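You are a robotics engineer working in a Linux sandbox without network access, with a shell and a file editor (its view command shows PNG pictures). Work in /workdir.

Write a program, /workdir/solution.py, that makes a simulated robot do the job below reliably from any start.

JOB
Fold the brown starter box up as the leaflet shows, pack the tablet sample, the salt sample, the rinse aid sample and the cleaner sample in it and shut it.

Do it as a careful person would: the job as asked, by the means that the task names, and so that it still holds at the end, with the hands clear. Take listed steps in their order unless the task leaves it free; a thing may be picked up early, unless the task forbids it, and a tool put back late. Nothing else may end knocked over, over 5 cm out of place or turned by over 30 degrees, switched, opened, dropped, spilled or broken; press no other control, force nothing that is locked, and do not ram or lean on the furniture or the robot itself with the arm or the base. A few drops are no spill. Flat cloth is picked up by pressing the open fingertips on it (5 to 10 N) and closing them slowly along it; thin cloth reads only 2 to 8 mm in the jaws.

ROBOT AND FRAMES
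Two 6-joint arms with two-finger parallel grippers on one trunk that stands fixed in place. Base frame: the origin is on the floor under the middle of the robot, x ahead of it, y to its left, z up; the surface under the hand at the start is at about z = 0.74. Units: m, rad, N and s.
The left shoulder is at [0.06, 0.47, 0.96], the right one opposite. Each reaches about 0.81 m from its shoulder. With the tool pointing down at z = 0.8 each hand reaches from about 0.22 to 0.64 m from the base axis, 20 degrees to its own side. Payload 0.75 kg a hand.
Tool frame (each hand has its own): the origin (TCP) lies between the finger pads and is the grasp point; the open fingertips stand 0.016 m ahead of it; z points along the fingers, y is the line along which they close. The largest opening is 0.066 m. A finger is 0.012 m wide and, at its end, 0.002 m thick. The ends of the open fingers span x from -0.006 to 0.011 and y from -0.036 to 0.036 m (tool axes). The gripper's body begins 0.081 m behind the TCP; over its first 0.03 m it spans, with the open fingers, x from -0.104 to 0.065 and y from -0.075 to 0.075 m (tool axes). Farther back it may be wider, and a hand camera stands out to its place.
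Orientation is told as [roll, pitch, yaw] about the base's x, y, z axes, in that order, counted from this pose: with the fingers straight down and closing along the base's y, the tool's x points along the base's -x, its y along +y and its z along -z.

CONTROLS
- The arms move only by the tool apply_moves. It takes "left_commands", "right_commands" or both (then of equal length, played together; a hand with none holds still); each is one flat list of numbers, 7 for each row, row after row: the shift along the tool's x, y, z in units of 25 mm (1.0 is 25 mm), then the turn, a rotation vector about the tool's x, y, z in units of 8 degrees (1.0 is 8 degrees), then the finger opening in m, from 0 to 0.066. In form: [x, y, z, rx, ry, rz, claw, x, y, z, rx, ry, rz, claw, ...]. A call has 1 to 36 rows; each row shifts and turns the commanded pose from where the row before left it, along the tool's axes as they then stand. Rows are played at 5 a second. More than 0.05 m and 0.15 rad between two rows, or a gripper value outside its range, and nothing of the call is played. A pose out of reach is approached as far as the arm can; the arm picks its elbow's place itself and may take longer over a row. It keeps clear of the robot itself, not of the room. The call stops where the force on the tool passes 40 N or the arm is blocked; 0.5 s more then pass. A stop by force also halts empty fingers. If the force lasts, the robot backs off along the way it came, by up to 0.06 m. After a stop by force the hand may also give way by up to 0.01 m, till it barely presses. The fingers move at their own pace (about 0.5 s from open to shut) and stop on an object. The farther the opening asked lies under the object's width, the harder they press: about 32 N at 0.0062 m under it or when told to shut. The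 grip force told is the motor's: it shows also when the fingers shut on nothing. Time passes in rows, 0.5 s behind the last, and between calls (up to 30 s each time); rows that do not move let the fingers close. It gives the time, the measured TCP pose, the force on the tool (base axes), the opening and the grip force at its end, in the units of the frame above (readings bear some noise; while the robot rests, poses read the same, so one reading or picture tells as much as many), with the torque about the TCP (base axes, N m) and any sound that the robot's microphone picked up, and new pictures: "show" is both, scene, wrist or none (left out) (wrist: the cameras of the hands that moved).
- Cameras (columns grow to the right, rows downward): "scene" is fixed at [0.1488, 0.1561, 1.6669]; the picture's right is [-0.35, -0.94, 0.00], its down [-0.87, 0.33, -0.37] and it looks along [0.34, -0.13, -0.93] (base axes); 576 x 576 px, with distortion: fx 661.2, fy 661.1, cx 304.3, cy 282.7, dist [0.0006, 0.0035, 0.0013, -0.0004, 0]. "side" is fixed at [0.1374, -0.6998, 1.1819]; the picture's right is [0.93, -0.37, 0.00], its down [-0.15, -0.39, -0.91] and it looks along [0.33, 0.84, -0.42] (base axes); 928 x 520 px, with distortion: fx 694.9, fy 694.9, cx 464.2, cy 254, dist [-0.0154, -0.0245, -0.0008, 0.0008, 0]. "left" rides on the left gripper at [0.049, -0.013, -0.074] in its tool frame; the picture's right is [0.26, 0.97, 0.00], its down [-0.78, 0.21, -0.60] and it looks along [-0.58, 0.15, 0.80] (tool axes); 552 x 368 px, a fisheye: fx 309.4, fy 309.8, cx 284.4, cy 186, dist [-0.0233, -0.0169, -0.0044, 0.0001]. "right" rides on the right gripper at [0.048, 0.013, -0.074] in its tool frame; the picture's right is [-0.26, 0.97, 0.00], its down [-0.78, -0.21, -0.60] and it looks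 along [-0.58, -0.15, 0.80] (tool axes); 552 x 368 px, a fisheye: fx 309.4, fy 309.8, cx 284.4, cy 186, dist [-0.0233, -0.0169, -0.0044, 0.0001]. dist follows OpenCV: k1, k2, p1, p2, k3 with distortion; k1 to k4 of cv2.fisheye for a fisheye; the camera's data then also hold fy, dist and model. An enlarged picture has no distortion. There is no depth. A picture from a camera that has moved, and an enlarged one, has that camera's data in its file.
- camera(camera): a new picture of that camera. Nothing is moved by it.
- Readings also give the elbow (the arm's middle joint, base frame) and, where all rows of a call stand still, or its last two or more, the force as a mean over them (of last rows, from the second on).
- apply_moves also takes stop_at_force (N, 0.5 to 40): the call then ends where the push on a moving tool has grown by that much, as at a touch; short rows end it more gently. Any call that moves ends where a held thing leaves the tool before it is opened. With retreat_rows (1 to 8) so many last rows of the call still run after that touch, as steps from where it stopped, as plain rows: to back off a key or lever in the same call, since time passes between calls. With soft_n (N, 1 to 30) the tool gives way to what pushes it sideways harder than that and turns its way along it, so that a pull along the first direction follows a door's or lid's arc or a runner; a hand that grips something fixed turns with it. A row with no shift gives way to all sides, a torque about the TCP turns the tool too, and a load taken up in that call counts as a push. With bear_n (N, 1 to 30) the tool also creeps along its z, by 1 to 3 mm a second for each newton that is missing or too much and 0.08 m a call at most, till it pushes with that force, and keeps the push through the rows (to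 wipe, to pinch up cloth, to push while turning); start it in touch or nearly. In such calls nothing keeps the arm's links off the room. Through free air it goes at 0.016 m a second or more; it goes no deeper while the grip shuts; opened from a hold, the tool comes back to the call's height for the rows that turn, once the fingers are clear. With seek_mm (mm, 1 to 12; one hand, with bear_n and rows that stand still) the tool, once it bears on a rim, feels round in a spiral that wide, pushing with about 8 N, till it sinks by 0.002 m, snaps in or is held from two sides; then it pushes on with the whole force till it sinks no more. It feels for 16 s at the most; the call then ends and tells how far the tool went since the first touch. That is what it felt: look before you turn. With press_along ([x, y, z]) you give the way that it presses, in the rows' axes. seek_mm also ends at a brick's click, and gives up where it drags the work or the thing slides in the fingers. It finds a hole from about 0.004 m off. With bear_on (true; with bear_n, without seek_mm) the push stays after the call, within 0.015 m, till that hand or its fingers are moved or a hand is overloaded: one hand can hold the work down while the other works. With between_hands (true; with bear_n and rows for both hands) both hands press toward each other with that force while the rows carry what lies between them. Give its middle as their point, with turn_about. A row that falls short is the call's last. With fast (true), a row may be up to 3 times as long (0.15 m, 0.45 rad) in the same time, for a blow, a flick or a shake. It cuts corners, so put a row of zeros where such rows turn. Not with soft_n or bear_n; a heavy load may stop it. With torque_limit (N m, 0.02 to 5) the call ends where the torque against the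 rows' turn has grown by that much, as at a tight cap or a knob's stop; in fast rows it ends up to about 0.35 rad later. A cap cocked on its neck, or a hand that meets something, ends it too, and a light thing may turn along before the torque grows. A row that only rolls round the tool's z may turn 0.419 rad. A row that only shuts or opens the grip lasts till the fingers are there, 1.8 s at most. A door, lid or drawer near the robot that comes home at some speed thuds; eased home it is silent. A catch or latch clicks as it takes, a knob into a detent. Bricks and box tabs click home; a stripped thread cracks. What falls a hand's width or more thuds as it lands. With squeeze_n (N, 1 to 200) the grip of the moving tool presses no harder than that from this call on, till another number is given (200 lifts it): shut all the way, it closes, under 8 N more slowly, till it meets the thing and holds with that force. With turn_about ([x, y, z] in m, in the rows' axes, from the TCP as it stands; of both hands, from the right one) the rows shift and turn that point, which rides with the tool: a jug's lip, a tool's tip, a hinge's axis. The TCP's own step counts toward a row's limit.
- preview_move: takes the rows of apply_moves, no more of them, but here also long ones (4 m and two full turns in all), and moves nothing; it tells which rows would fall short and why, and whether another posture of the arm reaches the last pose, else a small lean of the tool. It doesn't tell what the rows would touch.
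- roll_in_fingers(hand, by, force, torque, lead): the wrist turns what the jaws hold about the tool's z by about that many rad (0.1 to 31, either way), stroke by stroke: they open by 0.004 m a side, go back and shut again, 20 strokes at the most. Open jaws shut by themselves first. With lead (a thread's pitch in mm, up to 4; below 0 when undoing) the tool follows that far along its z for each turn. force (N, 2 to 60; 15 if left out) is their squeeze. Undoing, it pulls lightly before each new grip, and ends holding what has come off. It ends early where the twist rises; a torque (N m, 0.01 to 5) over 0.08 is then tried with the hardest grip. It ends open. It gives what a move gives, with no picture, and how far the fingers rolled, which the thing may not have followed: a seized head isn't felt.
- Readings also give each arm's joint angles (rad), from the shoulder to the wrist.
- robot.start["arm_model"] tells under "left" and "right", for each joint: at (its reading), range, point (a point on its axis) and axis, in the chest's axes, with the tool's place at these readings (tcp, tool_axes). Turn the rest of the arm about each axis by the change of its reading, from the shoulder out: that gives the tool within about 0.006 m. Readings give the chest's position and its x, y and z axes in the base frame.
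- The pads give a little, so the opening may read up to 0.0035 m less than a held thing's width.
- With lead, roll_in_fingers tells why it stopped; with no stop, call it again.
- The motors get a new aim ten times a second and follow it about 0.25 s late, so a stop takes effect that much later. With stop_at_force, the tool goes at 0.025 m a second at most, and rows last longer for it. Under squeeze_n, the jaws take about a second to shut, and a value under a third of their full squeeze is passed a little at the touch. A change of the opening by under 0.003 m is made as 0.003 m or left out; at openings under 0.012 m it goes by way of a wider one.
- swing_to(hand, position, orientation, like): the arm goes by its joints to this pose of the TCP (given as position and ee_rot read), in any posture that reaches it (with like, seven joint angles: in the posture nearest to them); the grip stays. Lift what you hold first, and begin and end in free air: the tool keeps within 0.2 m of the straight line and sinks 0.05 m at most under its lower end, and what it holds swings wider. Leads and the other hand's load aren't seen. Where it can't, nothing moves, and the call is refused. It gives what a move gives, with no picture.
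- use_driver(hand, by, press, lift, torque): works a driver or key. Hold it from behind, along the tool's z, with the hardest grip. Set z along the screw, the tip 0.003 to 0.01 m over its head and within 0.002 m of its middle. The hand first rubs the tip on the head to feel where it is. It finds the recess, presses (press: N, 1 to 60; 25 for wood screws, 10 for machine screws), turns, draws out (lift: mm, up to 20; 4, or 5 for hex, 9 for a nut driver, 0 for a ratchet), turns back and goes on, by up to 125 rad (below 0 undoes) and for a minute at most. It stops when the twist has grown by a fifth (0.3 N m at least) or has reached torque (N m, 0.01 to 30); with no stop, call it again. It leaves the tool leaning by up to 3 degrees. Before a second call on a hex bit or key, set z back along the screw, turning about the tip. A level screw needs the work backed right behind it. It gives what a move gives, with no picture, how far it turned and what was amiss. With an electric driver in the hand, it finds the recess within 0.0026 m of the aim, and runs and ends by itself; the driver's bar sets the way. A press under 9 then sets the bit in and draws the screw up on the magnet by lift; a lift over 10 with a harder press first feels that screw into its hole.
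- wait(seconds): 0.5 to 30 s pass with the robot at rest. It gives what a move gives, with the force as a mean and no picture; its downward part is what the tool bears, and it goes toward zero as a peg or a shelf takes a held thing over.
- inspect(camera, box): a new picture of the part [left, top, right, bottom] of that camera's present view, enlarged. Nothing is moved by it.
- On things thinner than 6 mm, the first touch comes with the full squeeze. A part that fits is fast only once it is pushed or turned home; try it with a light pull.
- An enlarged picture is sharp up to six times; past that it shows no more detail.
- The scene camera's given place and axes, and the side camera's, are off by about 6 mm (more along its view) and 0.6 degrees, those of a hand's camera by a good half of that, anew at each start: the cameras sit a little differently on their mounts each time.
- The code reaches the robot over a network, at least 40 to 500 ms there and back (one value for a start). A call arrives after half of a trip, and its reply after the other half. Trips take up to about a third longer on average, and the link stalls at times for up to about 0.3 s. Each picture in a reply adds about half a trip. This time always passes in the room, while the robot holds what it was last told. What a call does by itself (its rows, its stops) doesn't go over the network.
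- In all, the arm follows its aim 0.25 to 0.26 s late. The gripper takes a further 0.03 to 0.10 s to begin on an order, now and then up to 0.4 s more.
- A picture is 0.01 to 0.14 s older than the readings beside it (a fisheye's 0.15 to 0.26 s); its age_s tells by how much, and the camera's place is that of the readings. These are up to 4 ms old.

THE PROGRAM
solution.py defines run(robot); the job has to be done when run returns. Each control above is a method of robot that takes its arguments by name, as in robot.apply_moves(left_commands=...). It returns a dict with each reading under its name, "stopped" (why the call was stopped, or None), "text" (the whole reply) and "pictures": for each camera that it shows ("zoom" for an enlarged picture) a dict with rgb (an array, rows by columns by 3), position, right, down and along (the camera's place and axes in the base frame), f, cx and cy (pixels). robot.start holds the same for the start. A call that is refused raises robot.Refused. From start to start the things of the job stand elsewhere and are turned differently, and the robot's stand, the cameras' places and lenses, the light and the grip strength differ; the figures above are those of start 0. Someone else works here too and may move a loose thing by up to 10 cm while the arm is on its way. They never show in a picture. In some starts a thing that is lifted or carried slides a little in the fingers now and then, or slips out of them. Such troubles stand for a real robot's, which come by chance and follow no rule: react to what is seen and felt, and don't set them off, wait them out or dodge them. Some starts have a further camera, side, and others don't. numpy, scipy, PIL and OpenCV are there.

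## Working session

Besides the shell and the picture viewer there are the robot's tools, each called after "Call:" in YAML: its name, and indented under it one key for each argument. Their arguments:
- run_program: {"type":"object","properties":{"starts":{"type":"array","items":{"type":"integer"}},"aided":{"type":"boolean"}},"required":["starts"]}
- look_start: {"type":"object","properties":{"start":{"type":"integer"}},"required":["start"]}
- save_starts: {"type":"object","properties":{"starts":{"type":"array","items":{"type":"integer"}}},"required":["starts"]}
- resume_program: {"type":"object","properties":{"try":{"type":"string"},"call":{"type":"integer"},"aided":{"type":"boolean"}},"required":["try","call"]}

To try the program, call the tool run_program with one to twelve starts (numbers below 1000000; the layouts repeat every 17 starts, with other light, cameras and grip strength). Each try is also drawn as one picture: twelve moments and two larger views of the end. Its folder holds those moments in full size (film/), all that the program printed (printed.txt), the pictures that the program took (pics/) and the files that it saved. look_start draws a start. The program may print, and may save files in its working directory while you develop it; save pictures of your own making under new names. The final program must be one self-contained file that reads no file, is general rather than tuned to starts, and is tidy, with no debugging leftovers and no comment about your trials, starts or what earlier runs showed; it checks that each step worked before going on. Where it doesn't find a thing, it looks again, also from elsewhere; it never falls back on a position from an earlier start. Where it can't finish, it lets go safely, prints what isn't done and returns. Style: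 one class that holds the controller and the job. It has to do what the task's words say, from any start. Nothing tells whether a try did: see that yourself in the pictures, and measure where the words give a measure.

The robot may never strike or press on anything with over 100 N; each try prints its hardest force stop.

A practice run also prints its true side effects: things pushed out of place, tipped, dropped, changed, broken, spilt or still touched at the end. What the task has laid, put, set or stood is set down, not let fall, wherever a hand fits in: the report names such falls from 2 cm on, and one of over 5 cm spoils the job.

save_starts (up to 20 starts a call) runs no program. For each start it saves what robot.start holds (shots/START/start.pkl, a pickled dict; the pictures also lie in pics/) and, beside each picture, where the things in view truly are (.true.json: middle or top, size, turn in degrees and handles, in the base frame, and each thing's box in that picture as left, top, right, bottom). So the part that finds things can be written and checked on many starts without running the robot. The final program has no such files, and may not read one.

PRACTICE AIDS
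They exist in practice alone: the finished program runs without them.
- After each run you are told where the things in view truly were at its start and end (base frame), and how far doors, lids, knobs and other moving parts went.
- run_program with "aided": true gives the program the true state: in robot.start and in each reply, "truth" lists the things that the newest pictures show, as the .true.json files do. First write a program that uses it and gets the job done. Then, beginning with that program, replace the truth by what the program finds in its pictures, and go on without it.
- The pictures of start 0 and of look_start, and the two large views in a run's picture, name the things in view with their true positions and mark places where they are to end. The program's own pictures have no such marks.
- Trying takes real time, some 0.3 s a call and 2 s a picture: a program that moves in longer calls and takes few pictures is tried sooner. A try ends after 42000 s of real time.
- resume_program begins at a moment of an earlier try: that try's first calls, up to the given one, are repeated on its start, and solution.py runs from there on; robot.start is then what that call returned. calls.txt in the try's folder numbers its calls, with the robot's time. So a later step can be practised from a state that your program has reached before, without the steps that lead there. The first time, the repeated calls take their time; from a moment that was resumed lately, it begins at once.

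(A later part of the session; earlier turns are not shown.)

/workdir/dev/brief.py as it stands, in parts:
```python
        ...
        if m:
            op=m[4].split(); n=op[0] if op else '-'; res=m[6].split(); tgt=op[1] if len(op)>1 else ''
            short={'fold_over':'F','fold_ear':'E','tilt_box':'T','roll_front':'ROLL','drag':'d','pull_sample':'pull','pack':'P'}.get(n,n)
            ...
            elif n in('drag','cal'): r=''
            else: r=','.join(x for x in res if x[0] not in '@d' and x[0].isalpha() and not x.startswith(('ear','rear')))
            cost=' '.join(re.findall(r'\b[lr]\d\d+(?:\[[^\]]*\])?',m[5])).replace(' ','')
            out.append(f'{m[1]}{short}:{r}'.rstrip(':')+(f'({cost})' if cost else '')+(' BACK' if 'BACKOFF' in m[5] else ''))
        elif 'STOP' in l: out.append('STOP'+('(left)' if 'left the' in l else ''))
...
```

Call:
run_program:
  starts: [1,2,3,5,6,8,11,13,14,15]
  aided: true

```text
start 1: the program ran to its end; ended at 2457 s after 1225 calls; force stops 0; side effects: none; picture: runs/110_start1/film.png
truly, at the start (base frame, m): brown starter box middle [0.405, 0.105, 0.741], turned 176.0 degrees; tablet sample middle [0.585, 0.256, 0.749], turned -92.0 degrees; brown starter box inside top [0.404, 0.104, 0.743], turned 176.0 degrees; salt sample middle [0.627, 0.126, 0.749], turned -14.0 degrees; rinse aid sample middle [0.592, -0.025, 0.749], turned 100.0 degrees; cleaner sample middle [0.61, -0.139, 0.749], turned -23.0 degrees; brown starter box right lid wing middle [0.287, -0.073, 0.741], turned to 0.0 degrees (shut 90.0, open 0.0); brown starter box lid middle [0.391, -0.078, 0.741], turned to 0.0 degrees (shut 90.0, open 0.0); brown starter box lid flap middle [0.385, -0.162, 0.741],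 turned to 0.0 degrees (shut 90.0, open 0.0); brown starter box back wall middle [0.398, 0.011, 0.741], turned to -0.0 degrees (shut 90.0, open 0.0); brown starter box right back ear middle [0.284, 0.02, 0.741], turned to 0.0 degrees (shut 90.0, open 0.0); brown starter box left lid wing middle [0.495, -0.088, 0.741], turned to 0.0 degrees (shut 90.0, open 0.0); brown starter box front wall middle [0.411, 0.199, 0.741], turned to -0.0 degrees (shut 90.0, open 0.0); brown starter box wall top middle [0.413, 0.225, 0.741], turned to -0.0 degrees (shut 90.0, open 0.0); brown starter box right front ear middle [0.298, 0.21, 0.741], turned to -0.0 degrees (shut 90.0, open 0.0); brown starter box inner wall middle [0.415, 0.25, 0.741], turned to 0.0 degrees (shut 90.0, open 0.0)
truly, at the end (base frame, m): brown starter box middle [0.381, 0.058, 0.741], turned 180.0 degrees; tablet sample middle [0.411, 0.079, 0.752], turned -91.0 degrees; brown starter box inside top [0.381, 0.057, 0.743], turned 180.0 degrees; salt sample middle [0.348, 0.079, 0.752], turned -90.0 degrees; rinse aid sample middle [0.416, 0.026, 0.752], turned 0.0 degrees; cleaner sample middle [0.346, 0.023, 0.752], turned -1.0 degrees; yellow strainer middle [0.348, 0.425, 0.75], turned -90.0 degrees; brass hose adapter middle [0.358, 0.362, 0.759], turned -90.0 degrees; green flow restrictor middle [0.353, 0.48, 0.746], turned -90.0 degrees; bamboo tray middle [0.423, -0.413, 0.751], turned -90.0 degrees; orange coil middle [0.446, 0.461, 0.755], turned -95.0 degrees; blue coil middle [0.446, 0.379, 0.755], turned -83.0 degrees; inlet valve body middle [0.452, 0.59, 0.765], turned -90.0 degrees; black yoke middle [0.533, 0.42, 0.75], turned -86.0 degrees; brown starter box wall top middle [0.382, 0.127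, 0.787], turned to 79.9 degrees (shut 90.0, open 0.0); brown starter box right front ear middle [0.318, 0.127, 0.764], turned to 89.6 degrees (shut 90.0, open 0.0)
truly, parts that move: brown starter box right lid wing turns from 90 (shut) to 0 (open) degrees: 0 at the start, 0 to 154.1 on the way, 89.6 at the end; brown starter box lid turns from 90 (shut) to 0 (open) degrees: 0 at the start, -1.7 to 92 on the way, 92 at the end; brown starter box lid flap turns from 90 (shut) to 0 (open) degrees: 0 at the start, 0 to 113.9 on the way, 87.4 at the end; brown starter box back wall turns from 90 (shut) to 0 (open) degrees: -0 at the start, -2.7 to 90.6 on the way, 87.2 at the end; brown starter box right back ear turns from 90 (shut) to 0 (open) degrees: 0 at the start, -68.4 to 140.2 on the way, 89.4 at the end; brown starter box left lid wing turns from 90 (shut) to 0 (open) degrees: 0 at the start, 0 to 172 on the way, 102.5 at the end; brown starter box front wall turns from 90 (shut) to 0 (open) degrees: -0 at the start, -0 to 90.7 on the way, 89.4 at the end; brown starter box wall top turns from 90 (shut) to 0 (open) degrees: -0 at the start, -0 to 97.6 on the way, 79.9 at the end

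start 2: the program ran to its end; ended at 2011 s after 1137 calls; force stops 0; side effects: none; picture: runs/110_start2/film.png
truly, at the start (base frame, m): brown starter box middle [0.418, -0.124, 0.741], turned -179.0 degrees; tablet sample middle [0.667, 0.157, 0.749], turned -34.0 degrees; brown starter box inside top [0.418, -0.126, 0.743], turned -179.0 degrees; salt sample middle [0.63, -0.095, 0.749], turned -176.0 degrees; rinse aid sample middle [0.554, 0.07, 0.749], turned 153.0 degrees; cleaner sample middle [0.67, -0.219, 0.749], turned 61.0 degrees; brown starter box inner wall middle [0.416, 0.021, 0.741], turned to 0.0 degrees (shut 90.0, open 0.0); brown starter box wall top middle [0.416, -0.004, 0.741], turned to -0.0 degrees (shut 90.0, open 0.0); brown starter box right front ear middle [0.302, -0.029, 0.741], turned to -0.0 degrees (shut 90.0, open 0.0); brass hose adapter middle [0.358, 0.212, 0.759], turned -90.0 degrees; brown starter box front wall middle [0.416, -0.03, 0.741], turned to -0.0 degrees (shut 90.0, open 0.0); brown starter box right side middle [0.304, -0.126, 0.741], turned to 0.0 degrees (shut 90.0, open 0.0); brown starter box right back ear middle [0.305, -0.22, 0.741], turned to 0.0 degrees (shut 90.0, open 0.0); blue coil middle [0.446, 0.229, 0.755], turned -83.0 degrees; brown starter box back wall middle [0.419, -0.219, 0.741], turned to -0.0 degrees (shut 90.0, open 0.0); yellow strainer middle [0.348, 0.275, 0.75], turned -90.0 degrees
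truly, at the end (base frame, m): brown starter box middle [0.368, 0.072, 0.741], turned -179.0 degrees; tablet sample middle [0.398, 0.095, 0.752], turned -89.0 degrees; brown starter box inside top [0.368, 0.071, 0.743], turned -179.0 degrees; salt sample middle [0.34, 0.091, 0.752], turned -94.0 degrees; rinse aid sample middle [0.404, 0.039, 0.752], turned -179.0 degrees; cleaner sample middle [0.337, 0.036, 0.752], turned 0.0 degrees; green flow restrictor middle [0.353, 0.33, 0.746], turned -90.0 degrees; inlet valve body middle [0.452, 0.44, 0.765], turned -90.0 degrees; yellow strainer middle [0.348, 0.275, 0.75], turned -90.0 degrees; orange coil middle [0.446, 0.311, 0.755], turned -95.0 degrees; bamboo tray middle [0.423, -0.563, 0.751], turned -90.0 degrees; steel plunger middle [0.433, 0.588, 0.765], turned -90.0 degrees; brass hose adapter middle [0.358, 0.212, 0.759], turned -90.0 degrees; plunger block middle [0.433, 0.61, 0.748], turned -90.0 degrees; blue coil middle [0.446, 0.229, 0.755], turned -83.0 degrees; brown starter box wall top middle [0.366, 0.141, 0.787], turned to 80.4 degrees (shut 90.0, open 0.0)
truly, parts that move: brown starter box inner wall turns from 90 (shut) to 0 (open) degrees: 0 at the start, -1.4 to 109.4 on the way, 98.5 at the end; brown starter box wall top turns from 90 (shut) to 0 (open) degrees: -0 at the start, -0 to 97.8 on the way, 80.4 at the end; brown starter box right front ear turns from 90 (shut) to 0 (open) degrees: -0 at the start, -53.8 to 127.2 on the way, 89.6 at the end; brown starter box front wall turns from 90 (shut) to 0 (open) degrees: -0 at the start, -0 to 90.7 on the way, 89.4 at the end; brown starter box right side turns from 90 (shut) to 0 (open) degrees: 0 at the start, 0 to 153.2 on the way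, 89.4 at the end; brown starter box right back ear turns from 90 (shut) to 0 (open) degrees: 0 at the start, -53.8 to 140.4 on the way, 89.5 at the end; brown starter box back wall turns from 90 (shut) to 0 (open) degrees: -0 at the start, -3.3 to 90.6 on the way, 87.4 at the end; brown starter box right lid wing turns from 90 (shut) to 0 (open) degrees: 0 at the start, 0 to 168.7 on the way, 99.4 at the end

start 3: the program ran to its end; ended at 1857 s after 1117 calls; force stops 1, the hardest at 41 N; side effects: none; picture: runs/110_start3/film.png
truly, at the start (base frame, m): brown starter box middle [0.395, -0.025, 0.741], turned 179.0 degrees; tablet sample middle [0.606, -0.083, 0.749], turned 175.0 degrees; brown starter box inside top [0.395, -0.026, 0.743], turned 179.0 degrees; salt sample middle [0.604, 0.042, 0.749], turned -166.0 degrees; rinse aid sample middle [0.677, -0.167, 0.749], turned -104.0 degrees; cleaner sample middle [0.595, -0.258, 0.749], turned 136.0 degrees; brown starter box front wall middle [0.396, 0.07, 0.741], turned to -0.0 degrees (shut 90.0, open 0.0); brown starter box wall top middle [0.396, 0.096, 0.741], turned to -0.0 degrees (shut 90.0, open 0.0); brown starter box right front ear middle [0.282, 0.074, 0.741], turned to -0.0 degrees (shut 90.0, open 0.0); brown starter box lid middle [0.392, -0.208, 0.741], turned to -0.0 degrees (shut 90.0, open 0.0); brown starter box inner wall middle [0.397, 0.121, 0.741], turned to 0.0 degrees (shut 90.0, open 0.0); brown starter box right side middle [0.28, -0.023, 0.741], turned to 0.0 degrees (shut 90.0, open 0.0); brown starter box lid flap middle [0.391, -0.292, 0.741], turned to 0.0 degrees (shut 90.0, open 0.0); brown starter box right lid wing middle [0.288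, -0.209, 0.741], turned to 0.0 degrees (shut 90.0, open 0.0); brown starter box back wall middle [0.393, -0.119, 0.741], turned to -0.0 degrees (shut 90.0, open 0.0); brass hose adapter middle [0.358, 0.212, 0.759], turned -90.0 degrees
truly, at the end (base frame, m): brown starter box middle [0.381, 0.061, 0.741], turned -179.0 degrees; tablet sample middle [0.412, 0.082, 0.752], turned -90.0 degrees; brown starter box inside top [0.381, 0.06, 0.743], turned -179.0 degrees; salt sample middle [0.348, 0.077, 0.752], turned 92.0 degrees; rinse aid sample middle [0.418, 0.025, 0.752], turned -179.0 degrees; cleaner sample middle [0.348, 0.024, 0.752], turned -178.0 degrees; green flow restrictor middle [0.353, 0.33, 0.746], turned -90.0 degrees; inlet valve body middle [0.452, 0.44, 0.765], turned -90.0 degrees; yellow strainer middle [0.348, 0.275, 0.75], turned -90.0 degrees; orange coil middle [0.446, 0.311, 0.755], turned -95.0 degrees; bamboo tray middle [0.423, -0.563, 0.751], turned -90.0 degrees; brass hose adapter middle [0.358, 0.212, 0.759], turned -90.0 degrees; plunger block middle [0.433, 0.61, 0.748], turned -90.0 degrees; blue coil middle [0.446, 0.229, 0.755], turned -83.0 degrees; brown starter box wall top middle [0.379, 0.13, 0.787], turned to 79.3 degrees (shut 90.0, open 0.0); black yoke middle [0.533, 0.27, 0.75], turned -86.0 degrees
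truly, parts that move: brown starter box front wall turns from 90 (shut) to 0 (open) degrees: -0 at the start, -0 to 90.7 on the way, 89.5 at the end; brown starter box wall top turns from 90 (shut) to 0 (open) degrees: -0 at the start, -0 to 97.6 on the way, 79.3 at the end; brown starter box right front ear turns from 90 (shut) to 0 (open) degrees: -0 at the start, -29.6 to 130.9 on the way, 89.6 at the end; brown starter box lid turns from 90 (shut) to 0 (open) degrees: -0 at the start, -3.7 to 91.7 on the way, 91.7 at the end; brown starter box inner wall turns from 90 (shut) to 0 (open) degrees: 0 at the start, 0 to 108.2 on the way, 99.6 at the end; brown starter box right side turns from 90 (shut) to 0 (open) degrees: 0 at the start, 0 to 147 on the way, 89 at the end; brown starter box lid flap turns from 90 (shut) to 0 (open) degrees: 0 at the start, 0 to 110.2 on the way, 87.7 at the end; brown starter box right lid wing turns from 90 (shut) to 0 (open) degrees: 0 at the start, 0 to 155.1 on the way, 90.3 at the end

start 5: the program ran to its end; ended at 1904 s after 1104 calls; force stops 0; side effects: coil yoke was pushed out of place; picture: runs/110_start5/film.png
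truly, at the start (base frame, m): brown starter box middle [0.378, -0.123, 0.741], turned -1.0 degrees; tablet sample middle [0.614, 0.151, 0.749], turned -50.0 degrees; brown starter box inside top [0.378, -0.122, 0.743], turned -1.0 degrees; salt sample middle [0.561, 0.038, 0.749], turned -157.0 degrees; rinse aid sample middle [0.602, -0.102, 0.749], turned -140.0 degrees; cleaner sample middle [0.658, -0.312, 0.749], turned -125.0 degrees; brown starter box inner wall middle [0.376, -0.269, 0.741], turned to 0.0 degrees (shut 90.0, open 0.0); brown starter box wall top middle [0.376, -0.244, 0.741], turned to -0.0 degrees (shut 90.0, open 0.0); brown starter box front wall middle [0.377, -0.218, 0.741], turned to -0.0 degrees (shut 90.0, open 0.0); brown starter box right front ear middle [0.491, -0.221, 0.741], turned to -0.0 degrees (shut 90.0, open 0.0); brown starter box left lid wing middle [0.276, 0.064, 0.741], turned to 0.0 degrees (shut 90.0, open 0.0); brown starter box left front ear middle [0.263, -0.219, 0.741], turned to -0.0 degrees (shut 90.0, open 0.0); brown starter box lid middle [0.38, 0.06, 0.741], turned to 0.0 degrees (shut 90.0, open 0.0); brown starter box left back ear middle [0.265, -0.029, 0.741], turned to 0.0 degrees (shut 90.0, open 0.0); brown starter box right side middle [0.492, -0.125, 0.741], turned to 0.0 degrees (shut 90.0, open 0.0); brown starter box lid flap middle [0.38, 0.144, 0.741], turned to 0.0 degrees (shut 90.0, open 0.0)
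truly, at the end (base frame, m): brown starter box middle [0.395, -0.137, 0.741], turned 1.0 degrees; tablet sample middle [0.506, 0.224, 0.749], turned -28.0 degrees; brown starter box inside top [0.395, -0.135, 0.743], turned 1.0 degrees; salt sample middle [0.573, 0.034, 0.749], turned -152.0 degrees; rinse aid sample middle [0.36, -0.103, 0.752], turned 1.0 degrees; cleaner sample middle [0.427, -0.103, 0.752], turned -179.0 degrees; green flow restrictor middle [0.353, 0.33, 0.746], turned -90.0 degrees; inlet valve body middle [0.452, 0.44, 0.765], turned -90.0 degrees; yellow strainer middle [0.348, 0.275, 0.75], turned -90.0 degrees; orange coil middle [0.446, 0.311, 0.755], turned -95.0 degrees; bamboo tray middle [0.423, -0.563, 0.751], turned -90.0 degrees; steel plunger middle [0.433, 0.588, 0.765], turned -90.0 degrees; brown starter box left front ear middle [0.333, -0.206, 0.765], turned to 89.9 degrees (shut 90.0, open 0.0); brown starter box wall top middle [0.397, -0.205, 0.787], turned to 79.7 degrees (shut 90.0, open 0.0); brass hose adapter middle [0.358, 0.212, 0.759], turned -90.0 degrees; plunger block middle [0.433, 0.61, 0.748], turned -90.0 degrees
truly, parts that move: brown starter box inner wall turns from 90 (shut) to 0 (open) degrees: 0 at the start, -1.4 to 109.2 on the way, 99.2 at the end; brown starter box wall top turns from 90 (shut) to 0 (open) degrees: -0 at the start, -0 to 97.7 on the way, 79.7 at the end; brown starter box front wall turns from 90 (shut) to 0 (open) degrees: -0 at the start, -2.1 to 90.7 on the way, 89.5 at the end; brown starter box right front ear turns from 90 (shut) to 0 (open) degrees: -0 at the start, -30.1 to 131.2 on the way, 89.6 at the end; brown starter box left lid wing turns from 90 (shut) to 0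 (open) degrees: 0 at the start, 0 to 160.6 on the way, 95.6 at the end; brown starter box left front ear turns from 90 (shut) to 0 (open) degrees: -0 at the start, -70.7 to 135 on the way, 89.9 at the end; brown starter box lid turns from 90 (shut) to 0 (open) degrees: 0 at the start, -0.1 to 2.7 on the way, -0 at the end; brown starter box left back ear turns from 90 (shut) to 0 (open) degrees: 0 at the start, -70.7 to 138.9 on the way, 78.7 at the end
EXC

start 6: the program ran to its end; ended at 1895 s after 1149 calls; force stops 0; side effects: none; picture: runs/110_start6/film.png
truly, at the start (base frame, m): brown starter box middle [0.399, 0.09, 0.741], turned 160.0 degrees; tablet sample middle [0.622, 0.137, 0.749], turned 44.0 degrees; brown starter box inside top [0.399, 0.089, 0.743], turned 160.0 degrees; salt sample middle [0.639, 0.243, 0.749], turned -158.0 degrees; rinse aid sample middle [0.593, -0.091, 0.749], turned 31.0 degrees; cleaner sample middle [0.556, -0.172, 0.749], turned 140.0 degrees; brown starter box left lid wing middle [0.432, -0.12, 0.741], turned to 0.0 degrees (shut 90.0, open 0.0); brown starter box lid flap middle [0.306, -0.161, 0.741], turned to 0.0 degrees (shut 90.0, open 0.0); brown starter box lid middle [0.335, -0.082, 0.741], turned to -0.0 degrees (shut 90.0, open 0.0); brown starter box left back ear middle [0.473, -0.037, 0.741], turned to 0.0 degrees (shut 90.0, open 0.0); brown starter box back wall middle [0.366, 0.002, 0.741], turned to -0.0 degrees (shut 90.0, open 0.0); brown starter box right lid wing middle [0.237, -0.048, 0.741], turned to 0.0 degrees (shut 90.0, open 0.0); brown starter box left side middle [0.506, 0.05, 0.741], turned to 0.0 degrees (shut 90.0, open 0.0); brass hose adapter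 middle [0.358, 0.312, 0.759], turned -90.0 degrees; brown starter box right back ear middle [0.26, 0.042, 0.741], turned to 0.0 degrees (shut 90.0, open 0.0); brown starter box right front ear middle [0.326, 0.221, 0.741], turned to -0.0 degrees (shut 90.0, open 0.0)
truly, at the end (base frame, m): brown starter box middle [0.387, 0.06, 0.741], turned -178.0 degrees; tablet sample middle [0.417, 0.081, 0.752], turned -89.0 degrees; brown starter box inside top [0.387, 0.058, 0.743], turned -178.0 degrees; salt sample middle [0.355, 0.078, 0.752], turned 92.0 degrees; rinse aid sample middle [0.425, 0.029, 0.752], turned 1.0 degrees; cleaner sample middle [0.352, 0.024, 0.752], turned -178.0 degrees; green flow restrictor middle [0.353, 0.43, 0.746], turned -90.0 degrees; yellow strainer middle [0.348, 0.375, 0.75], turned -90.0 degrees; brass hose adapter middle [0.358, 0.312, 0.759], turned -90.0 degrees; bamboo tray middle [0.423, -0.463, 0.751], turned -90.0 degrees; orange coil middle [0.446, 0.411, 0.755], turned -95.0 degrees; blue coil middle [0.446, 0.329, 0.755], turned -83.0 degrees; inlet valve body middle [0.452, 0.54, 0.765], turned -90.0 degrees; black yoke middle [0.533, 0.37, 0.75], turned -86.0 degrees; steel plunger middle [0.433, 0.688, 0.765], turned -90.0 degrees; brown starter box wall top middle [0.385, 0.129, 0.787], turned to 80.9 degrees (shut 90.0, open 0.0)
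truly, parts that move: brown starter box left lid wing turns from 90 (shut) to 0 (open) degrees: 0 at the start, 0 to 172 on the way, 102.6 at the end; brown starter box lid flap turns from 90 (shut) to 0 (open) degrees: 0 at the start, 0 to 109.6 on the way, 88 at the end; brown starter box lid turns from 90 (shut) to 0 (open) degrees: -0 at the start, -1.3 to 91.4 on the way, 91.4 at the end; brown starter box left back ear turns from 90 (shut) to 0 (open) degrees: 0 at the start, -26.4 to 140.7 on the way, 89.4 at the end; brown starter box back wall turns from 90 (shut) to 0 (open) degrees: -0 at the start, -1.6 to 90.6 on the way, 87.5 at the end; brown starter box right lid wing turns from 90 (shut) to 0 (open) degrees: 0 at the start, 0 to 157.6 on the way, 92.2 at the end; brown starter box left side turns from 90 (shut) to 0 (open) degrees: 0 at the start, 0 to 145.6 on the way, 89.3 at the end; brown starter box right back ear turns from 90 (shut) to 0 (open) degrees: 0 at the start, -46.7 to 140.9 on the way, 89.3 at the end

start 8: the program ran to its end; ended at 2027 s after 1162 calls; force stops 0; side effects: none; picture: runs/110_start8/film.png
truly, at the start (base frame, m): brown starter box middle [0.368, -0.008, 0.741], turned -156.0 degrees; tablet sample middle [0.673, -0.124, 0.749], turned 150.0 degrees; brown starter box inside top [0.368, -0.009, 0.743], turned -156.0 degrees; salt sample middle [0.525, 0.195, 0.749], turned 36.0 degrees; rinse aid sample middle [0.59, -0.015, 0.749], turned -23.0 degrees; cleaner sample middle [0.63, -0.212, 0.749], turned -139.0 degrees; brown starter box left front ear middle [0.433, 0.127, 0.741], turned to -0.0 degrees (shut 90.0, open 0.0); brown starter box right lid wing middle [0.348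, -0.22, 0.741], turned to 0.0 degrees (shut 90.0, open 0.0); brown starter box lid middle [0.442, -0.176, 0.741], turned to 0.0 degrees (shut 90.0, open 0.0); brown starter box wall top middle [0.319, 0.102, 0.741], turned to -0.0 degrees (shut 90.0, open 0.0); brown starter box front wall middle [0.329, 0.078, 0.741], turned to -0.0 degrees (shut 90.0, open 0.0); brown starter box inner wall middle [0.309, 0.125, 0.741], turned to 0.0 degrees (shut 90.0, open 0.0); brown starter box right back ear middle [0.301, -0.14, 0.741], turned to 0.0 degrees (shut 90.0, open 0.0); brown starter box back wall middle [0.406, -0.094, 0.741], turned to -0.0 degrees (shut 90.0, open 0.0); brown starter box left side middle [0.472, 0.038, 0.741], turned to 0.0 degrees (shut 90.0, open 0.0); brown starter box lid flap middle [0.476, -0.253, 0.741], turned to 0.0 degrees (shut 90.0, open 0.0)
truly, at the end (base frame, m): brown starter box middle [0.393, 0.058, 0.741], turned 179.0 degrees; tablet sample middle [0.425, 0.077, 0.752], turned -90.0 degrees; brown starter box inside top [0.393, 0.057, 0.743], turned 179.0 degrees; salt sample middle [0.36, 0.079, 0.752], turned 88.0 degrees; rinse aid sample middle [0.427, 0.022, 0.752], turned 0.0 degrees; cleaner sample middle [0.358, 0.022, 0.752], turned 179.0 degrees; green flow restrictor middle [0.353, 0.43, 0.746], turned -90.0 degrees; yellow strainer middle [0.348, 0.375, 0.75], turned -90.0 degrees; brass hose adapter middle [0.358, 0.312, 0.759], turned -90.0 degrees; bamboo tray middle [0.423, -0.463, 0.751], turned -90.0 degrees; orange coil middle [0.445, 0.411, 0.755], turned -95.0 degrees; blue coil middle [0.445, 0.329, 0.755], turned -83.0 degrees; inlet valve body middle [0.452, 0.54, 0.765], turned -90.0 degrees;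 black yoke middle [0.533, 0.37, 0.75], turned -86.0 degrees; steel plunger middle [0.433, 0.688, 0.765], turned -90.0 degrees; brown starter box wall top middle [0.394, 0.127, 0.787], turned to 80.4 degrees (shut 90.0, open 0.0)
truly, parts that move: brown starter box left front ear turns from 90 (shut) to 0 (open) degrees: -0 at the start, -27.9 to 132 on the way, 89.6 at the end; brown starter box right lid wing turns from 90 (shut) to 0 (open) degrees: 0 at the start, 0 to 159.7 on the way, 91.8 at the end; brown starter box lid turns from 90 (shut) to 0 (open) degrees: 0 at the start, -2.3 to 93.4 on the way, 93.4 at the end; brown starter box wall top turns from 90 (shut) to 0 (open) degrees: -0 at the start, -0 to 97.8 on the way, 80.4 at the end; brown starter box front wall turns from 90 (shut) to 0 (open) degrees: -0 at the start, -0 to 90.9 on the way, 89.4 at the end; brown starter box inner wall turns from 90 (shut) to 0 (open) degrees: 0 at the start, -1.4 to 109.2 on the way, 98.6 at the end; brown starter box right back ear turns from 90 (shut) to 0 (open) degrees: 0 at the start, -33.6 to 136.6 on the way, 89.5 at the end; brown starter box back wall turns from 90 (shut) to 0 (open) degrees: -0 at the start, -3.2 to 90.6 on the way, 87.3 at the end

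start 11: the program ran to its end; ended at 2381 s after 1261 calls; force stops 0; side effects: none; picture: runs/110_start11/film.png
truly, at the start (base frame, m): brown starter box middle [0.367, -0.141, 0.741], turned 170.0 degrees; tablet sample middle [0.529, 0.119, 0.749], turned -55.0 degrees; brown starter box inside top [0.367, -0.143, 0.743], turned 170.0 degrees; salt sample middle [0.55, 0.016, 0.749], turned 83.0 degrees; rinse aid sample middle [0.602, -0.072, 0.749], turned -34.0 degrees; cleaner sample middle [0.555, -0.207, 0.749], turned 42.0 degrees; brown starter box inner wall middle [0.392, 0.002, 0.741], turned to 0.0 degrees (shut 90.0, open 0.0); brass hose adapter middle [0.358, 0.212, 0.759], turned -90.0 degrees; brown starter box wall top middle [0.388, -0.023, 0.741], turned to 0.0 degrees (shut 90.0, open 0.0); brown starter box right front ear middle [0.271, -0.026, 0.741], turned to -0.0 degrees (shut 90.0, open 0.0); brown starter box front wall middle [0.383, -0.049, 0.741], turned to -0.0 degrees (shut 90.0, open 0.0); brown starter box lid middle [0.335, -0.322, 0.741], turned to 0.0 degrees (shut 90.0, open 0.0); brown starter box left lid wing middle [0.437, -0.343, 0.741], turned to 0.0 degrees (shut 90.0, open 0.0); brown starter box back wall middle [0.351, -0.234, 0.741], turned to -0.0 degrees (shut 90.0, open 0.0); brown starter box left back ear middle [0.463, -0.253, 0.741], turned to 0.0 degrees (shut 90.0, open 0.0); blue coil middle [0.446, 0.229, 0.755], turned -83.0 degrees
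truly, at the end (base frame, m): brown starter box middle [0.391, 0.057, 0.741], turned -180.0 degrees; tablet sample middle [0.42, 0.08, 0.752], turned -90.0 degrees; brown starter box inside top [0.391, 0.056, 0.743], turned -180.0 degrees; salt sample middle [0.358, 0.079, 0.752], turned 90.0 degrees; rinse aid sample middle [0.424, 0.024, 0.752], turned 0.0 degrees; cleaner sample middle [0.356, 0.022, 0.752], turned -180.0 degrees; green flow restrictor middle [0.353, 0.33, 0.746], turned -90.0 degrees; inlet valve body middle [0.452, 0.44, 0.765], turned -90.0 degrees; yellow strainer middle [0.348, 0.275, 0.75], turned -90.0 degrees; orange coil middle [0.446, 0.311, 0.755], turned -95.0 degrees; bamboo tray middle [0.423, -0.563, 0.751], turned -90.0 degrees; brass hose adapter middle [0.358, 0.212, 0.759], turned -90.0 degrees; blue coil middle [0.446, 0.229, 0.755], turned -83.0 degrees; black yoke middle [0.533, 0.27, 0.75], turned -86.0 degrees; brown starter box wall top middle [0.39, 0.126, 0.787], turned to 79.1 degrees (shut 90.0, open 0.0); brown starter box right front ear middle [0.327, 0.125, 0.764], turned to 89.6 degrees (shut 90.0, open 0.0)
truly, parts that move: brown starter box inner wall turns from 90 (shut) to 0 (open) degrees: 0 at the start, -1.4 to 112 on the way, 99.9 at the end; brown starter box wall top turns from 90 (shut) to 0 (open) degrees: 0 at the start, 0 to 97.9 on the way, 79.1 at the end; brown starter box right front ear turns from 90 (shut) to 0 (open) degrees: -0 at the start, -72.9 to 125.8 on the way, 89.6 at the end; brown starter box front wall turns from 90 (shut) to 0 (open) degrees: -0 at the start, -0 to 90.7 on the way, 89.5 at the end; brown starter box lid turns from 90 (shut) to 0 (open) degrees: 0 at the start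, -0.4 to 92.3 on the way, 92.3 at the end; brown starter box left lid wing turns from 90 (shut) to 0 (open) degrees: 0 at the start, 0 to 172 on the way, 102.6 at the end; brown starter box back wall turns from 90 (shut) to 0 (open) degrees: -0 at the start, -2.8 to 90.5 on the way, 87.2 at the end; brown starter box left back ear turns from 90 (shut) to 0 (open) degrees: 0 at the start, -27.9 to 141.3 on the way, 89.3 at the end

start 13: the program ran to its end; ended at 2399 s after 1163 calls; force stops 0; side effects: none; picture: runs/110_start13/film.png
truly, at the start (base frame, m): brown starter box middle [0.407, -0.02, 0.741], turned 153.0 degrees; tablet sample middle [0.592, 0.169, 0.749], turned -118.0 degrees; brown starter box inside top [0.407, -0.021, 0.743], turned 153.0 degrees; salt sample middle [0.6, -0.082, 0.749], turned 4.0 degrees; rinse aid sample middle [0.615, -0.185, 0.749], turned 9.0 degrees; cleaner sample middle [0.632, -0.266, 0.749], turned 26.0 degrees; brown starter box left lid wing middle [0.416, -0.233, 0.741], turned to 0.0 degrees (shut 90.0, open 0.0); brown starter box lid flap middle [0.286, -0.258, 0.741], turned to 0.0 degrees (shut 90.0, open 0.0); brown starter box lid middle [0.324, -0.183, 0.741], turned to -0.0 degrees (shut 90.0, open 0.0); brown starter box left back ear middle [0.466, -0.155, 0.741], turned to 0.0 degrees (shut 90.0, open 0.0); brown starter box back wall middle [0.365, -0.104, 0.741], turned to -0.0 degrees (shut 90.0, open 0.0); brown starter box right side middle [0.306, 0.032, 0.741], turned to 0.0 degrees (shut 90.0, open 0.0); brown starter box right lid wing middle [0.23, -0.138, 0.741], turned to 0.0 degrees (shut 90.0, open 0.0); brown starter box right front ear middle [0.35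, 0.118, 0.741], turned to -0.0 degrees (shut 90.0, open 0.0); brass hose adapter middle [0.358, 0.212, 0.759], turned -90.0 degrees; brown starter box right back ear middle [0.263, -0.051, 0.741], turned to 0.0 degrees (shut 90.0, open 0.0)
truly, at the end (base frame, m): brown starter box middle [0.392, 0.06, 0.741], turned -179.0 degrees; tablet sample middle [0.42, 0.08, 0.752], turned -86.0 degrees; brown starter box inside top [0.392, 0.058, 0.743], turned -179.0 degrees; salt sample middle [0.361, 0.078, 0.752], turned 90.0 degrees; rinse aid sample middle [0.432, 0.028, 0.752], turned 1.0 degrees; cleaner sample middle [0.357, 0.024, 0.752], turned 1.0 degrees; green flow restrictor middle [0.353, 0.33, 0.746], turned -90.0 degrees; inlet valve body middle [0.452, 0.44, 0.765], turned -90.0 degrees; yellow strainer middle [0.348, 0.275, 0.75], turned -90.0 degrees; bamboo tray middle [0.423, -0.563, 0.751], turned -90.0 degrees; orange coil middle [0.446, 0.311, 0.755], turned -95.0 degrees; brass hose adapter middle [0.358, 0.212, 0.759], turned -90.0 degrees; blue coil middle [0.446, 0.229, 0.755], turned -83.0 degrees; black yoke middle [0.533, 0.27, 0.75], turned -86.0 degrees; brown starter box wall top middle [0.391, 0.128, 0.787], turned to 79.8 degrees (shut 90.0, open 0.0); brown starter box right front ear middle [0.327, 0.126, 0.765], turned to 89.6 degrees (shut 90.0, open 0.0)
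truly, parts that move: brown starter box left lid wing turns from 90 (shut) to 0 (open) degrees: 0 at the start, 0 to 172 on the way, 102.6 at the end; brown starter box lid flap turns from 90 (shut) to 0 (open) degrees: 0 at the start, 0 to 109.4 on the way, 87.7 at the end; brown starter box lid turns from 90 (shut) to 0 (open) degrees: -0 at the start, -1.7 to 91.7 on the way, 91.7 at the end; brown starter box left back ear turns from 90 (shut) to 0 (open) degrees: 0 at the start, -22.8 to 141.8 on the way, 89.4 at the end; brown starter box back wall turns from 90 (shut) to 0 (open) degrees: -0 at the start, -3.1 to 90.6 on the way, 87.1 at the end; brown starter box right side turns from 90 (shut) to 0 (open) degrees: 0 at the start, 0 to 155.6 on the way, 89 at the end; brown starter box right lid wing turns from 90 (shut) to 0 (open) degrees: 0 at the start, 0 to 155.2 on the way, 90.9 at the end; brown starter box right front ear turns from 90 (shut) to 0 (open) degrees: -0 at the start, -61.9 to 125.7 on the way, 89.6 at the end

start 14: the program ran to its end; ended at 2297 s after 1225 calls; force stops 0; side effects: none; picture: runs/110_start14/film.png
truly, at the start (base frame, m): brown starter box middle [0.456, 0.046, 0.741], turned 144.0 degrees; tablet sample middle [0.689, 0.316, 0.749], turned -30.0 degrees; brown starter box inside top [0.455, 0.045, 0.743], turned 144.0 degrees; salt sample middle [0.629, 0.231, 0.749], turned 173.0 degrees; rinse aid sample middle [0.51, -0.207, 0.749], turned 83.0 degrees; cleaner sample middle [0.64, -0.136, 0.749], turned 103.0 degrees; brass hose adapter middle [0.408, 0.362, 0.759], turned -90.0 degrees; brown starter box right front ear middle [0.42, 0.191, 0.741], turned to -0.0 degrees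 (shut 90.0, open 0.0); brown starter box right lid wing middle [0.263, -0.044, 0.741], turned to 0.0 degrees (shut 90.0, open 0.0); brown starter box lid middle [0.349, -0.103, 0.741], turned to -0.0 degrees (shut 90.0, open 0.0); blue coil middle [0.496, 0.379, 0.755], turned -83.0 degrees; brown starter box lid flap middle [0.3, -0.171, 0.741], turned to 0.0 degrees (shut 90.0, open 0.0); brown starter box right back ear middle [0.309, 0.037, 0.741], turned to 0.0 degrees (shut 90.0, open 0.0); brown starter box right side middle [0.364, 0.113, 0.741], turned to 0.0 degrees (shut 90.0, open 0.0); yellow strainer middle [0.398, 0.425, 0.75], turned -90.0 degrees; brown starter box back wall middle [0.401, -0.03, 0.741], turned to -0.0 degrees (shut 90.0, open 0.0)
truly, at the end (base frame, m): brown starter box middle [0.404, 0.141, 0.741], turned -180.0 degrees; tablet sample middle [0.432, 0.144, 0.752], turned -87.0 degrees; brown starter box inside top [0.404, 0.139, 0.743], turned -180.0 degrees; salt sample middle [0.376, 0.148, 0.752], turned 86.0 degrees; rinse aid sample middle [0.438, 0.09, 0.752], turned 4.0 degrees; cleaner sample middle [0.369, 0.092, 0.752], turned -4.0 degrees; yellow strainer middle [0.398, 0.425, 0.75], turned -90.0 degrees; brass hose adapter middle [0.408, 0.362, 0.759], turned -90.0 degrees; green flow restrictor middle [0.403, 0.48, 0.746], turned -90.0 degrees; bamboo tray middle [0.473, -0.413, 0.751], turned -90.0 degrees; orange coil middle [0.496, 0.461, 0.755], turned -95.0 degrees; blue coil middle [0.496, 0.379, 0.755], turned -83.0 degrees; brown starter box wall top middle [0.404, 0.209, 0.787], turned to 86.0 degrees (shut 90.0, open 0.0); brown starter box right front ear middle [0.34, 0.209, 0.764], turned to 89.6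 degrees (shut 90.0, open 0.0); brown starter box front wall middle [0.404, 0.213, 0.764], turned to 89.3 degrees (shut 90.0, open 0.0); brown starter box inner wall middle [0.404, 0.206, 0.765], turned to 93.0 degrees (shut 90.0, open 0.0)
truly, parts that move: brown starter box right front ear turns from 90 (shut) to 0 (open) degrees: -0 at the start, -61.4 to 125.2 on the way, 89.6 at the end; brown starter box right lid wing turns from 90 (shut) to 0 (open) degrees: 0 at the start, 0 to 158.2 on the way, 92.6 at the end; brown starter box lid turns from 90 (shut) to 0 (open) degrees: -0 at the start, -1.1 to 93.3 on the way, 93.3 at the end; brown starter box lid flap turns from 90 (shut) to 0 (open) degrees: 0 at the start, 0 to 108.7 on the way, 86.3 at the end; brown starter box right back ear turns from 90 (shut) to 0 (open) degrees: 0 at the start, -61.4 to 142.6 on the way, 89.3 at the end; brown starter box right side turns from 90 (shut) to 0 (open) degrees: 0 at the start, 0 to 155.4 on the way, 89.2 at the end; brown starter box back wall turns from 90 (shut) to 0 (open) degrees: -0 at the start, -2.6 to 90.6 on the way, 87.3 at the end; brown starter box front wall turns from 90 (shut) to 0 (open) degrees: -0 at the start, -0 to 90.7 on the way, 89.3 at the end

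start 15: the program ran to its end; ended at 2119 s after 1099 calls; force stops 0; side effects: none; picture: runs/110_start15/film.png
truly, at the start (base frame, m): brown starter box middle [0.42, 0.073, 0.741], turned 152.0 degrees; tablet sample middle [0.622, 0.22, 0.749], turned 5.0 degrees; brown starter box inside top [0.419, 0.071, 0.743], turned 152.0 degrees; salt sample middle [0.669, 0.13, 0.749], turned 85.0 degrees; rinse aid sample middle [0.623, -0.113, 0.749], turned 171.0 degrees; cleaner sample middle [0.59, -0.037, 0.749], turned 52.0 degrees; brown starter box right front ear middle [0.364, 0.211, 0.741], turned to -0.0 degrees (shut 90.0, open 0.0); brown starter box wall top middle [0.476, 0.179, 0.741], turned to 0.0 degrees (shut 90.0, open 0.0); brown starter box inner wall middle [0.487, 0.202, 0.741], turned to 0.0 degrees (shut 90.0, open 0.0); brown starter box front wall middle [0.464, 0.156, 0.741], turned to -0.0 degrees (shut 90.0, open 0.0); brown starter box lid middle [0.335, -0.09, 0.741], turned to 0.0 degrees (shut 90.0, open 0.0); brown starter box right side middle [0.319, 0.126, 0.741], turned to 0.0 degrees (shut 90.0, open 0.0); brown starter box lid flap middle [0.296, -0.165, 0.741], turned to 0.0 degrees (shut 90.0, open 0.0); brown starter box back wall middle [0.376, -0.011, 0.741], turned to -0.0 degrees (shut 90.0, open 0.0); brass hose adapter middle [0.358, 0.412, 0.759], turned -90.0 degrees; brown starter box left lid wing middle [0.426, -0.14, 0.741], turned to 0.0 degrees (shut 90.0, open 0.0)
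truly, at the end (base frame, m): brown starter box middle [0.39, 0.097, 0.741], turned -180.0 degrees; tablet sample middle [0.622, 0.22, 0.749], turned 5.0 degrees; brown starter box inside top [0.39, 0.096, 0.743], turned -180.0 degrees; salt sample middle [0.669, 0.13, 0.749], turned 85.0 degrees; rinse aid sample middle [0.423, 0.064, 0.752], turned -179.0 degrees; cleaner sample middle [0.634, 0.017, 0.749], turned 52.0 degrees; brass hose adapter middle [0.358, 0.412, 0.759], turned -90.0 degrees; yellow strainer middle [0.348, 0.475, 0.75], turned -90.0 degrees; green flow restrictor middle [0.353, 0.53, 0.746], turned -90.0 degrees; blue coil middle [0.446, 0.429, 0.755], turned -83.0 degrees; bamboo tray middle [0.423, -0.363, 0.751], turned -90.0 degrees; orange coil middle [0.446, 0.511, 0.755], turned -95.0 degrees; black yoke middle [0.533, 0.47, 0.75], turned -86.0 degrees; brown starter box wall top middle [0.389, 0.166, 0.787], turned to 80.2 degrees (shut 90.0, open 0.0); brown starter box right front ear middle [0.327, 0.166, 0.763], turned to 89.6 degrees (shut 90.0, open 0.0); inlet valve body middle [0.452, 0.64, 0.765], turned -90.0 degrees
truly, parts that move: brown starter box right front ear turns from 90 (shut) to 0 (open) degrees: -0 at the start, -56.7 to 135.8 on the way, 89.6 at the end; brown starter box wall top turns from 90 (shut) to 0 (open) degrees: 0 at the start, 0 to 97.6 on the way, 80.2 at the end; brown starter box inner wall turns from 90 (shut) to 0 (open) degrees: 0 at the start, -1.4 to 103.6 on the way, 98.8 at the end; brown starter box front wall turns from 90 (shut) to 0 (open) degrees: -0 at the start, -0 to 90.7 on the way, 89.5 at the end; brown starter box lid turns from 90 (shut) to 0 (open) degrees: 0 at the start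, -0.1 to 2.6 on the way, -0 at the end; brown starter box right side turns from 90 (shut) to 0 (open) degrees: 0 at the start, 0 to 153.9 on the way, 91.1 at the end; brown starter box lid flap turns from 90 (shut) to 0 (open) degrees: 0 at the start, 0 to 110.2 on the way, 63.6 at the end; brown starter box back wall turns from 90 (shut) to 0 (open) degrees: -0 at the start, -2.9 to 11.4 on the way, 0 at the end
EXC
```

```bash
cd /workdir; python3 - <<'E'
import re
s=open('dev/brief.py').read()
s=s.replace("""+(' BACK' if 'BACKOFF' in m[5] else ''))""","""+(' ERR('+m[6].split('ERR ')[1].strip().replace(' ','')+')' if 'ERR' in m[6] else '')+''.join(' '+x for x in res if x[:2]=='a0'))""").replace("not x.startswith(('ear','rear')))","not x.startswith(('ear','rear','a0','ERR')) and not re.search('[a-z][+-]\\\\d+$',x[:0]))").replace("res=m[6].split();","res=m[6].split('ERR')[0].split();")
open('dev/brief.py','w').write(s)
E
python3 dev/brief.py 10
```

```text
110_start1 0cal 1d 2pry:side+8 3pry:side+15 4d 5F:side+92 6d 7T:side-15 8d 9F:side-87 10d 11E:ear-76 12E:rear-82 13d 14E:ear+74(l19) 15E:rear+80(r39) 16pry:top5 17pry:front16,top10 18F:front47 STOP(left) 19ROLL:front27,top61,inner42,side+85,side-87 ERR(top+5inner-5) click 20ROLL:front90,top80,inner99,side+88 21d 22T:wing+18 23F:wing+90 24d 25T:wing-15 26F:wing-105 27d 28T:flap20 29F:flap66 30pull:rin(r18) 31P:rin 32pull:cle(r34[0,0,11,0]) 33P:cle 34P:tab 35pull:sal(l22[0,0,5,0]) 36P:sal 37raise_back:back29(l22) a0.70/0.79 38shut_lid:back85,lid107,flap86,wing-92 ERR(lid+15) a0.70/0.73 DONE
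110_start11 0cal 1d 2pry:side+13(l31[0,0,11,0]) 3d 4F:side+84 5F:side+94 6d 7T:side-14 8F:side-88(l30[0,0,8,0]) 9E:ear-77 10E:rear-81 11d 12E:ear+73 body STOP(left) 13E:rear+73(r44[0,15,0,0]) 14d 15pry:top4 16pry:front15,top9 17F:front48 STOP(left) click 18ROLL:front90,top80,inner99,side+89,side-93 19d 20T:wing+14 21F:wing+86 22F:wing+99 23d 24T:wing-14 25F:wing-105 STOP(left) 26T:flap 27T:flap20 28F:flap63 29pull:rin 30P:rin 31P:cle 32P:tab 33pull:sal(l75[0,0,15,0]l16) 34P:sal reach 35raise_back:back17,lid17(l26) a0.68/0.82 reach 36raise_back:back23(l26) 37shut_lid:back87,lid92,flap86,wing+92,wing-92 a0.68/0.73 DONE
110_start13 0cal 1d 2d 3pry:side+10(l16) 4d 5F:side+84 6F:side+92 7d 8T:side-15 9d 10F:side-86 11E:ear-78 12E:rear-83 13d 14E:ear+73 body 15E:rear+82(r22[0,6,0,0]) ERR([0,0,-1]) 16pry:top4 ERR([-1,0,-1]) 17pry:front16,top10 18F:front48 STOP(left) click 19ROLL:front90,top80,inner99,side+89,side-90 ERR([0,0,-1]) 20d 21T:wing+18 ERR([1,-1,-1]) 22F:wing+91 ERR([1,0,-1]) 23d 24T:wing-15 25F:wing-104 26d 27T:flap18 28F:flap63 29P:rin 30P:cle 31P:tab 32P:tab 33P:sal 34raise_back:back29,flap58(l21[0,0,1,0]) 35shut_lid:back86,lid93,flap86,wing-92 a0.69/0.71 DONE
110_start14 0cal 1d 2d 3d 4pry:side+13 5d 6F:side+91 7d 8T:side-14 a0.74/0.90 9d 10F:side-88 11d 12E:ear-76 13E:rear-80 14d 15E:ear+73(l19) 16E:rear+82(r29[0,5,0,0]) 17pry:top4 ERR(top-4) 18pry:front17,top11 19F:front47 STOP(left) click 20ROLL:front90,top80,inner99,side+89,side-91 21d 22T:wing+18 23F:wing+93 24d 25T:wing-16 26F:wing-105 27d 28T:flap18 29F:flap62 30P:rin 31pull:cle 32P:cle 33P:tab 34P:tab 35P:sal 36P:sal 37raise_back:back28,lid4,flap59(l19) a0.70/0.79 38shut_lid:back49,lid30,flap86,wing-93 a0.81/0.68 39shut_lid:back87,lid91 a0.68/0.71 DONE
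110_start15 0cal 1d 2d 3d 4pry:side+9 5pry:side+15(r15) 6d 7F:side+91 8d 9T:side-15 10F:side-89 11E:ear-77 12E:rear-82 13d 14E:ear+80 15E:rear+79 16pry:top3 ERR(top-4) 17pry:front17,top12 18F:front48 click 19ROLL:front90,top80,inner99,side+89,side-91 20d 21T:wing+17 22F:wing+94 23d 24T:wing-17 25F:wing-104 26d 27T:flap18 28F:flap63 29P:rin(r19[0,0,2,0]) 30pull:cle(r40[0,0,11,0]) reach 31pull:cle reach 32pull:cle reach 33pull:cle reach 34pull:cle reach 35pull:cle reach 36pull:cle reach 37pull:cle reach 38pull:cle reach 39pull:cle reach 40pull:cle reach 41pull:cle reach 42pull:cle reach 43pull:cle UNFINISHED
110_start2 0cal 1d 2pry:side+9(l16) 3pry:side+15(l17[0,0,1,0]) 4d 5F:side+89 6d 7T:side-14 8F:side-88 9E:ear-76 10E:rear-81 11d 12E:ear+74 13E:rear+82 14pry:top3 ERR(top-4) 15pry:front17,top10 16F:front48 STOP(left) STOP(left) click 17ROLL:front90,top80,inner99,side+88,side-91 18d 19T:wing+18 20F:wing+88 21F:wing+100 22d 23T:wing-15 24F:wing-104 25T:flap19 26F:flap64 27P:rin 28pull:cle(r26[0,0,5,0]) 29P:cle 30pull:tab(l38[0,0,10,0]) 31P:tab 32P:sal(r21[0,0,3,0]) 33raise_back:back31(l22) a0.71/0.82 34shut_lid:back87,lid91,flap86,wing+94,wing-92 a0.70/0.72 DONE
110_start3 0cal 1d 2pry:side+8 3pry:side+15 4d 5F:side+86 6d 7T:side-15 8F:side-87 9E:ear-76 10E:rear-81 11d 12E:ear+76 STOP PRINT turning the ears in: stopped in row 8 (right hand): the force on the tool passed its limit 13E:rear+ 14E:rear+80 15pry:front5,top11 16F:front44 STOP(left) click 17ROLL:front90,top80,inner99,side+88,side-90 18d 19T:wing+18 20F:wing+91 21d 22T:wing-15 23F:wing-104 24d 25T:flap18 26F:flap63 27pull:rin(r17) 28P:rin 29P:cle 30P:tab 31pull:sal(l17) 32P:sal 33P:sal 34raise_back:back31(l22) 35shut_lid:back87,lid91,flap86,wing+94,wing-92 a0.67/0.71 DONE
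110_start5 0cal 1pry:side-3 body 2pry:side-13 3d 4F:side-93 5d 6d 7T:side+15 8F:side+88 9E:ear+76 STOP(left) 10E:rear+72 11d body 12E:ear-75(r27[0,11,0,0]) 13E:rear-78(l22) 14pry 15pry:front19,top8 16F:front48 STOP(left) click 17ROLL:front90,top80,inner99,side+91,side-89 18d 19T:wing-17 20F:wing-94 21d 22T:wing+16 23F:wing+105 24d 25T:flap18(r40) 26F:flap66 27P:rin 28P:cle 29pull:tab(l33[0,0,7,0]) 30pull:tab(l38[0,0,5,0]) 31pull:tab(l35) 32pull:tab(l37[0,0,2,0]) 33pull:tab(l38[0,0,5,0]) 34pull:tab(l37l16) 35pull:tab(l38[0,0,5,0]l19) 36pull:tab(l54[0,0,15,0]) 37pull:tab(l51[0,0,11,0]) 38pull:tab(l46[0,0,9,0]l33) 39pull:tab(l38[0,0,5,0]l49) 40pull:tab(l43[0,0,7,0]l74[0,0,5,0]) 41pull:tab(l48[0,0,9,0]) 42pull:tab(l47[0,0,8,0]) UNFINISHED
110_start6 0cal 1d 2d 3pry:side+7 4d 5pry:side+13 6d 7F:side+88 8d 9T:side-14 ERR([-1,0,-1]) 10F:side-87 11E:ear-77 12E:rear-82 13d 14E:ear+79 15E:rear+82(r16) 16pry 17pry:front18,top7 18F:front49 STOP(left) click 19ROLL:front90,top80,inner99,side+88,side-90 20d 21T:wing+17 22F:wing+92 23d 24T:wing-15 25F:wing-104 26d 27T:flap19 28F:flap63 29P:rin 30P:cle(r15[0,0,3,0]) 31pull:tab 32P:tab 33P:sal 34raise_back:back30(l23[0,0,2,0]) a0.71/0.84 35shut_lid:back87,lid107,flap86,wing-92 ERR(lid+16) a0.68/0.75 DONE
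110_start8 0cal 1d 2d 3pry:side+6 4pry:side+13 5d 6F:side+86 7d 8T:side-15 9F:side-88 10E:ear-77 11E:rear-82 12d STOP(left) 13E:ear+79 14E:rear+78(r18) 15pry 16pry:front18,top9 17F:front49 STOP(left) click 18ROLL:front90,top80,inner98,side+88,side-91 19d 20T:wing+17 21F:wing+94 22d 23T:wing-15 24F:wing-105 25T:flap18 26d 27F:flap65 28pull:rin(r24[0,0,2,0]) 29P:rin 30P:cle 31pull:tab(r17) 32P:tab 33P:sal 34P:sal 35raise_back:back27,lid8(l25) 36shut_lid:back87,lid94,flap86,wing-92 a0.67/0.71 DONE
```

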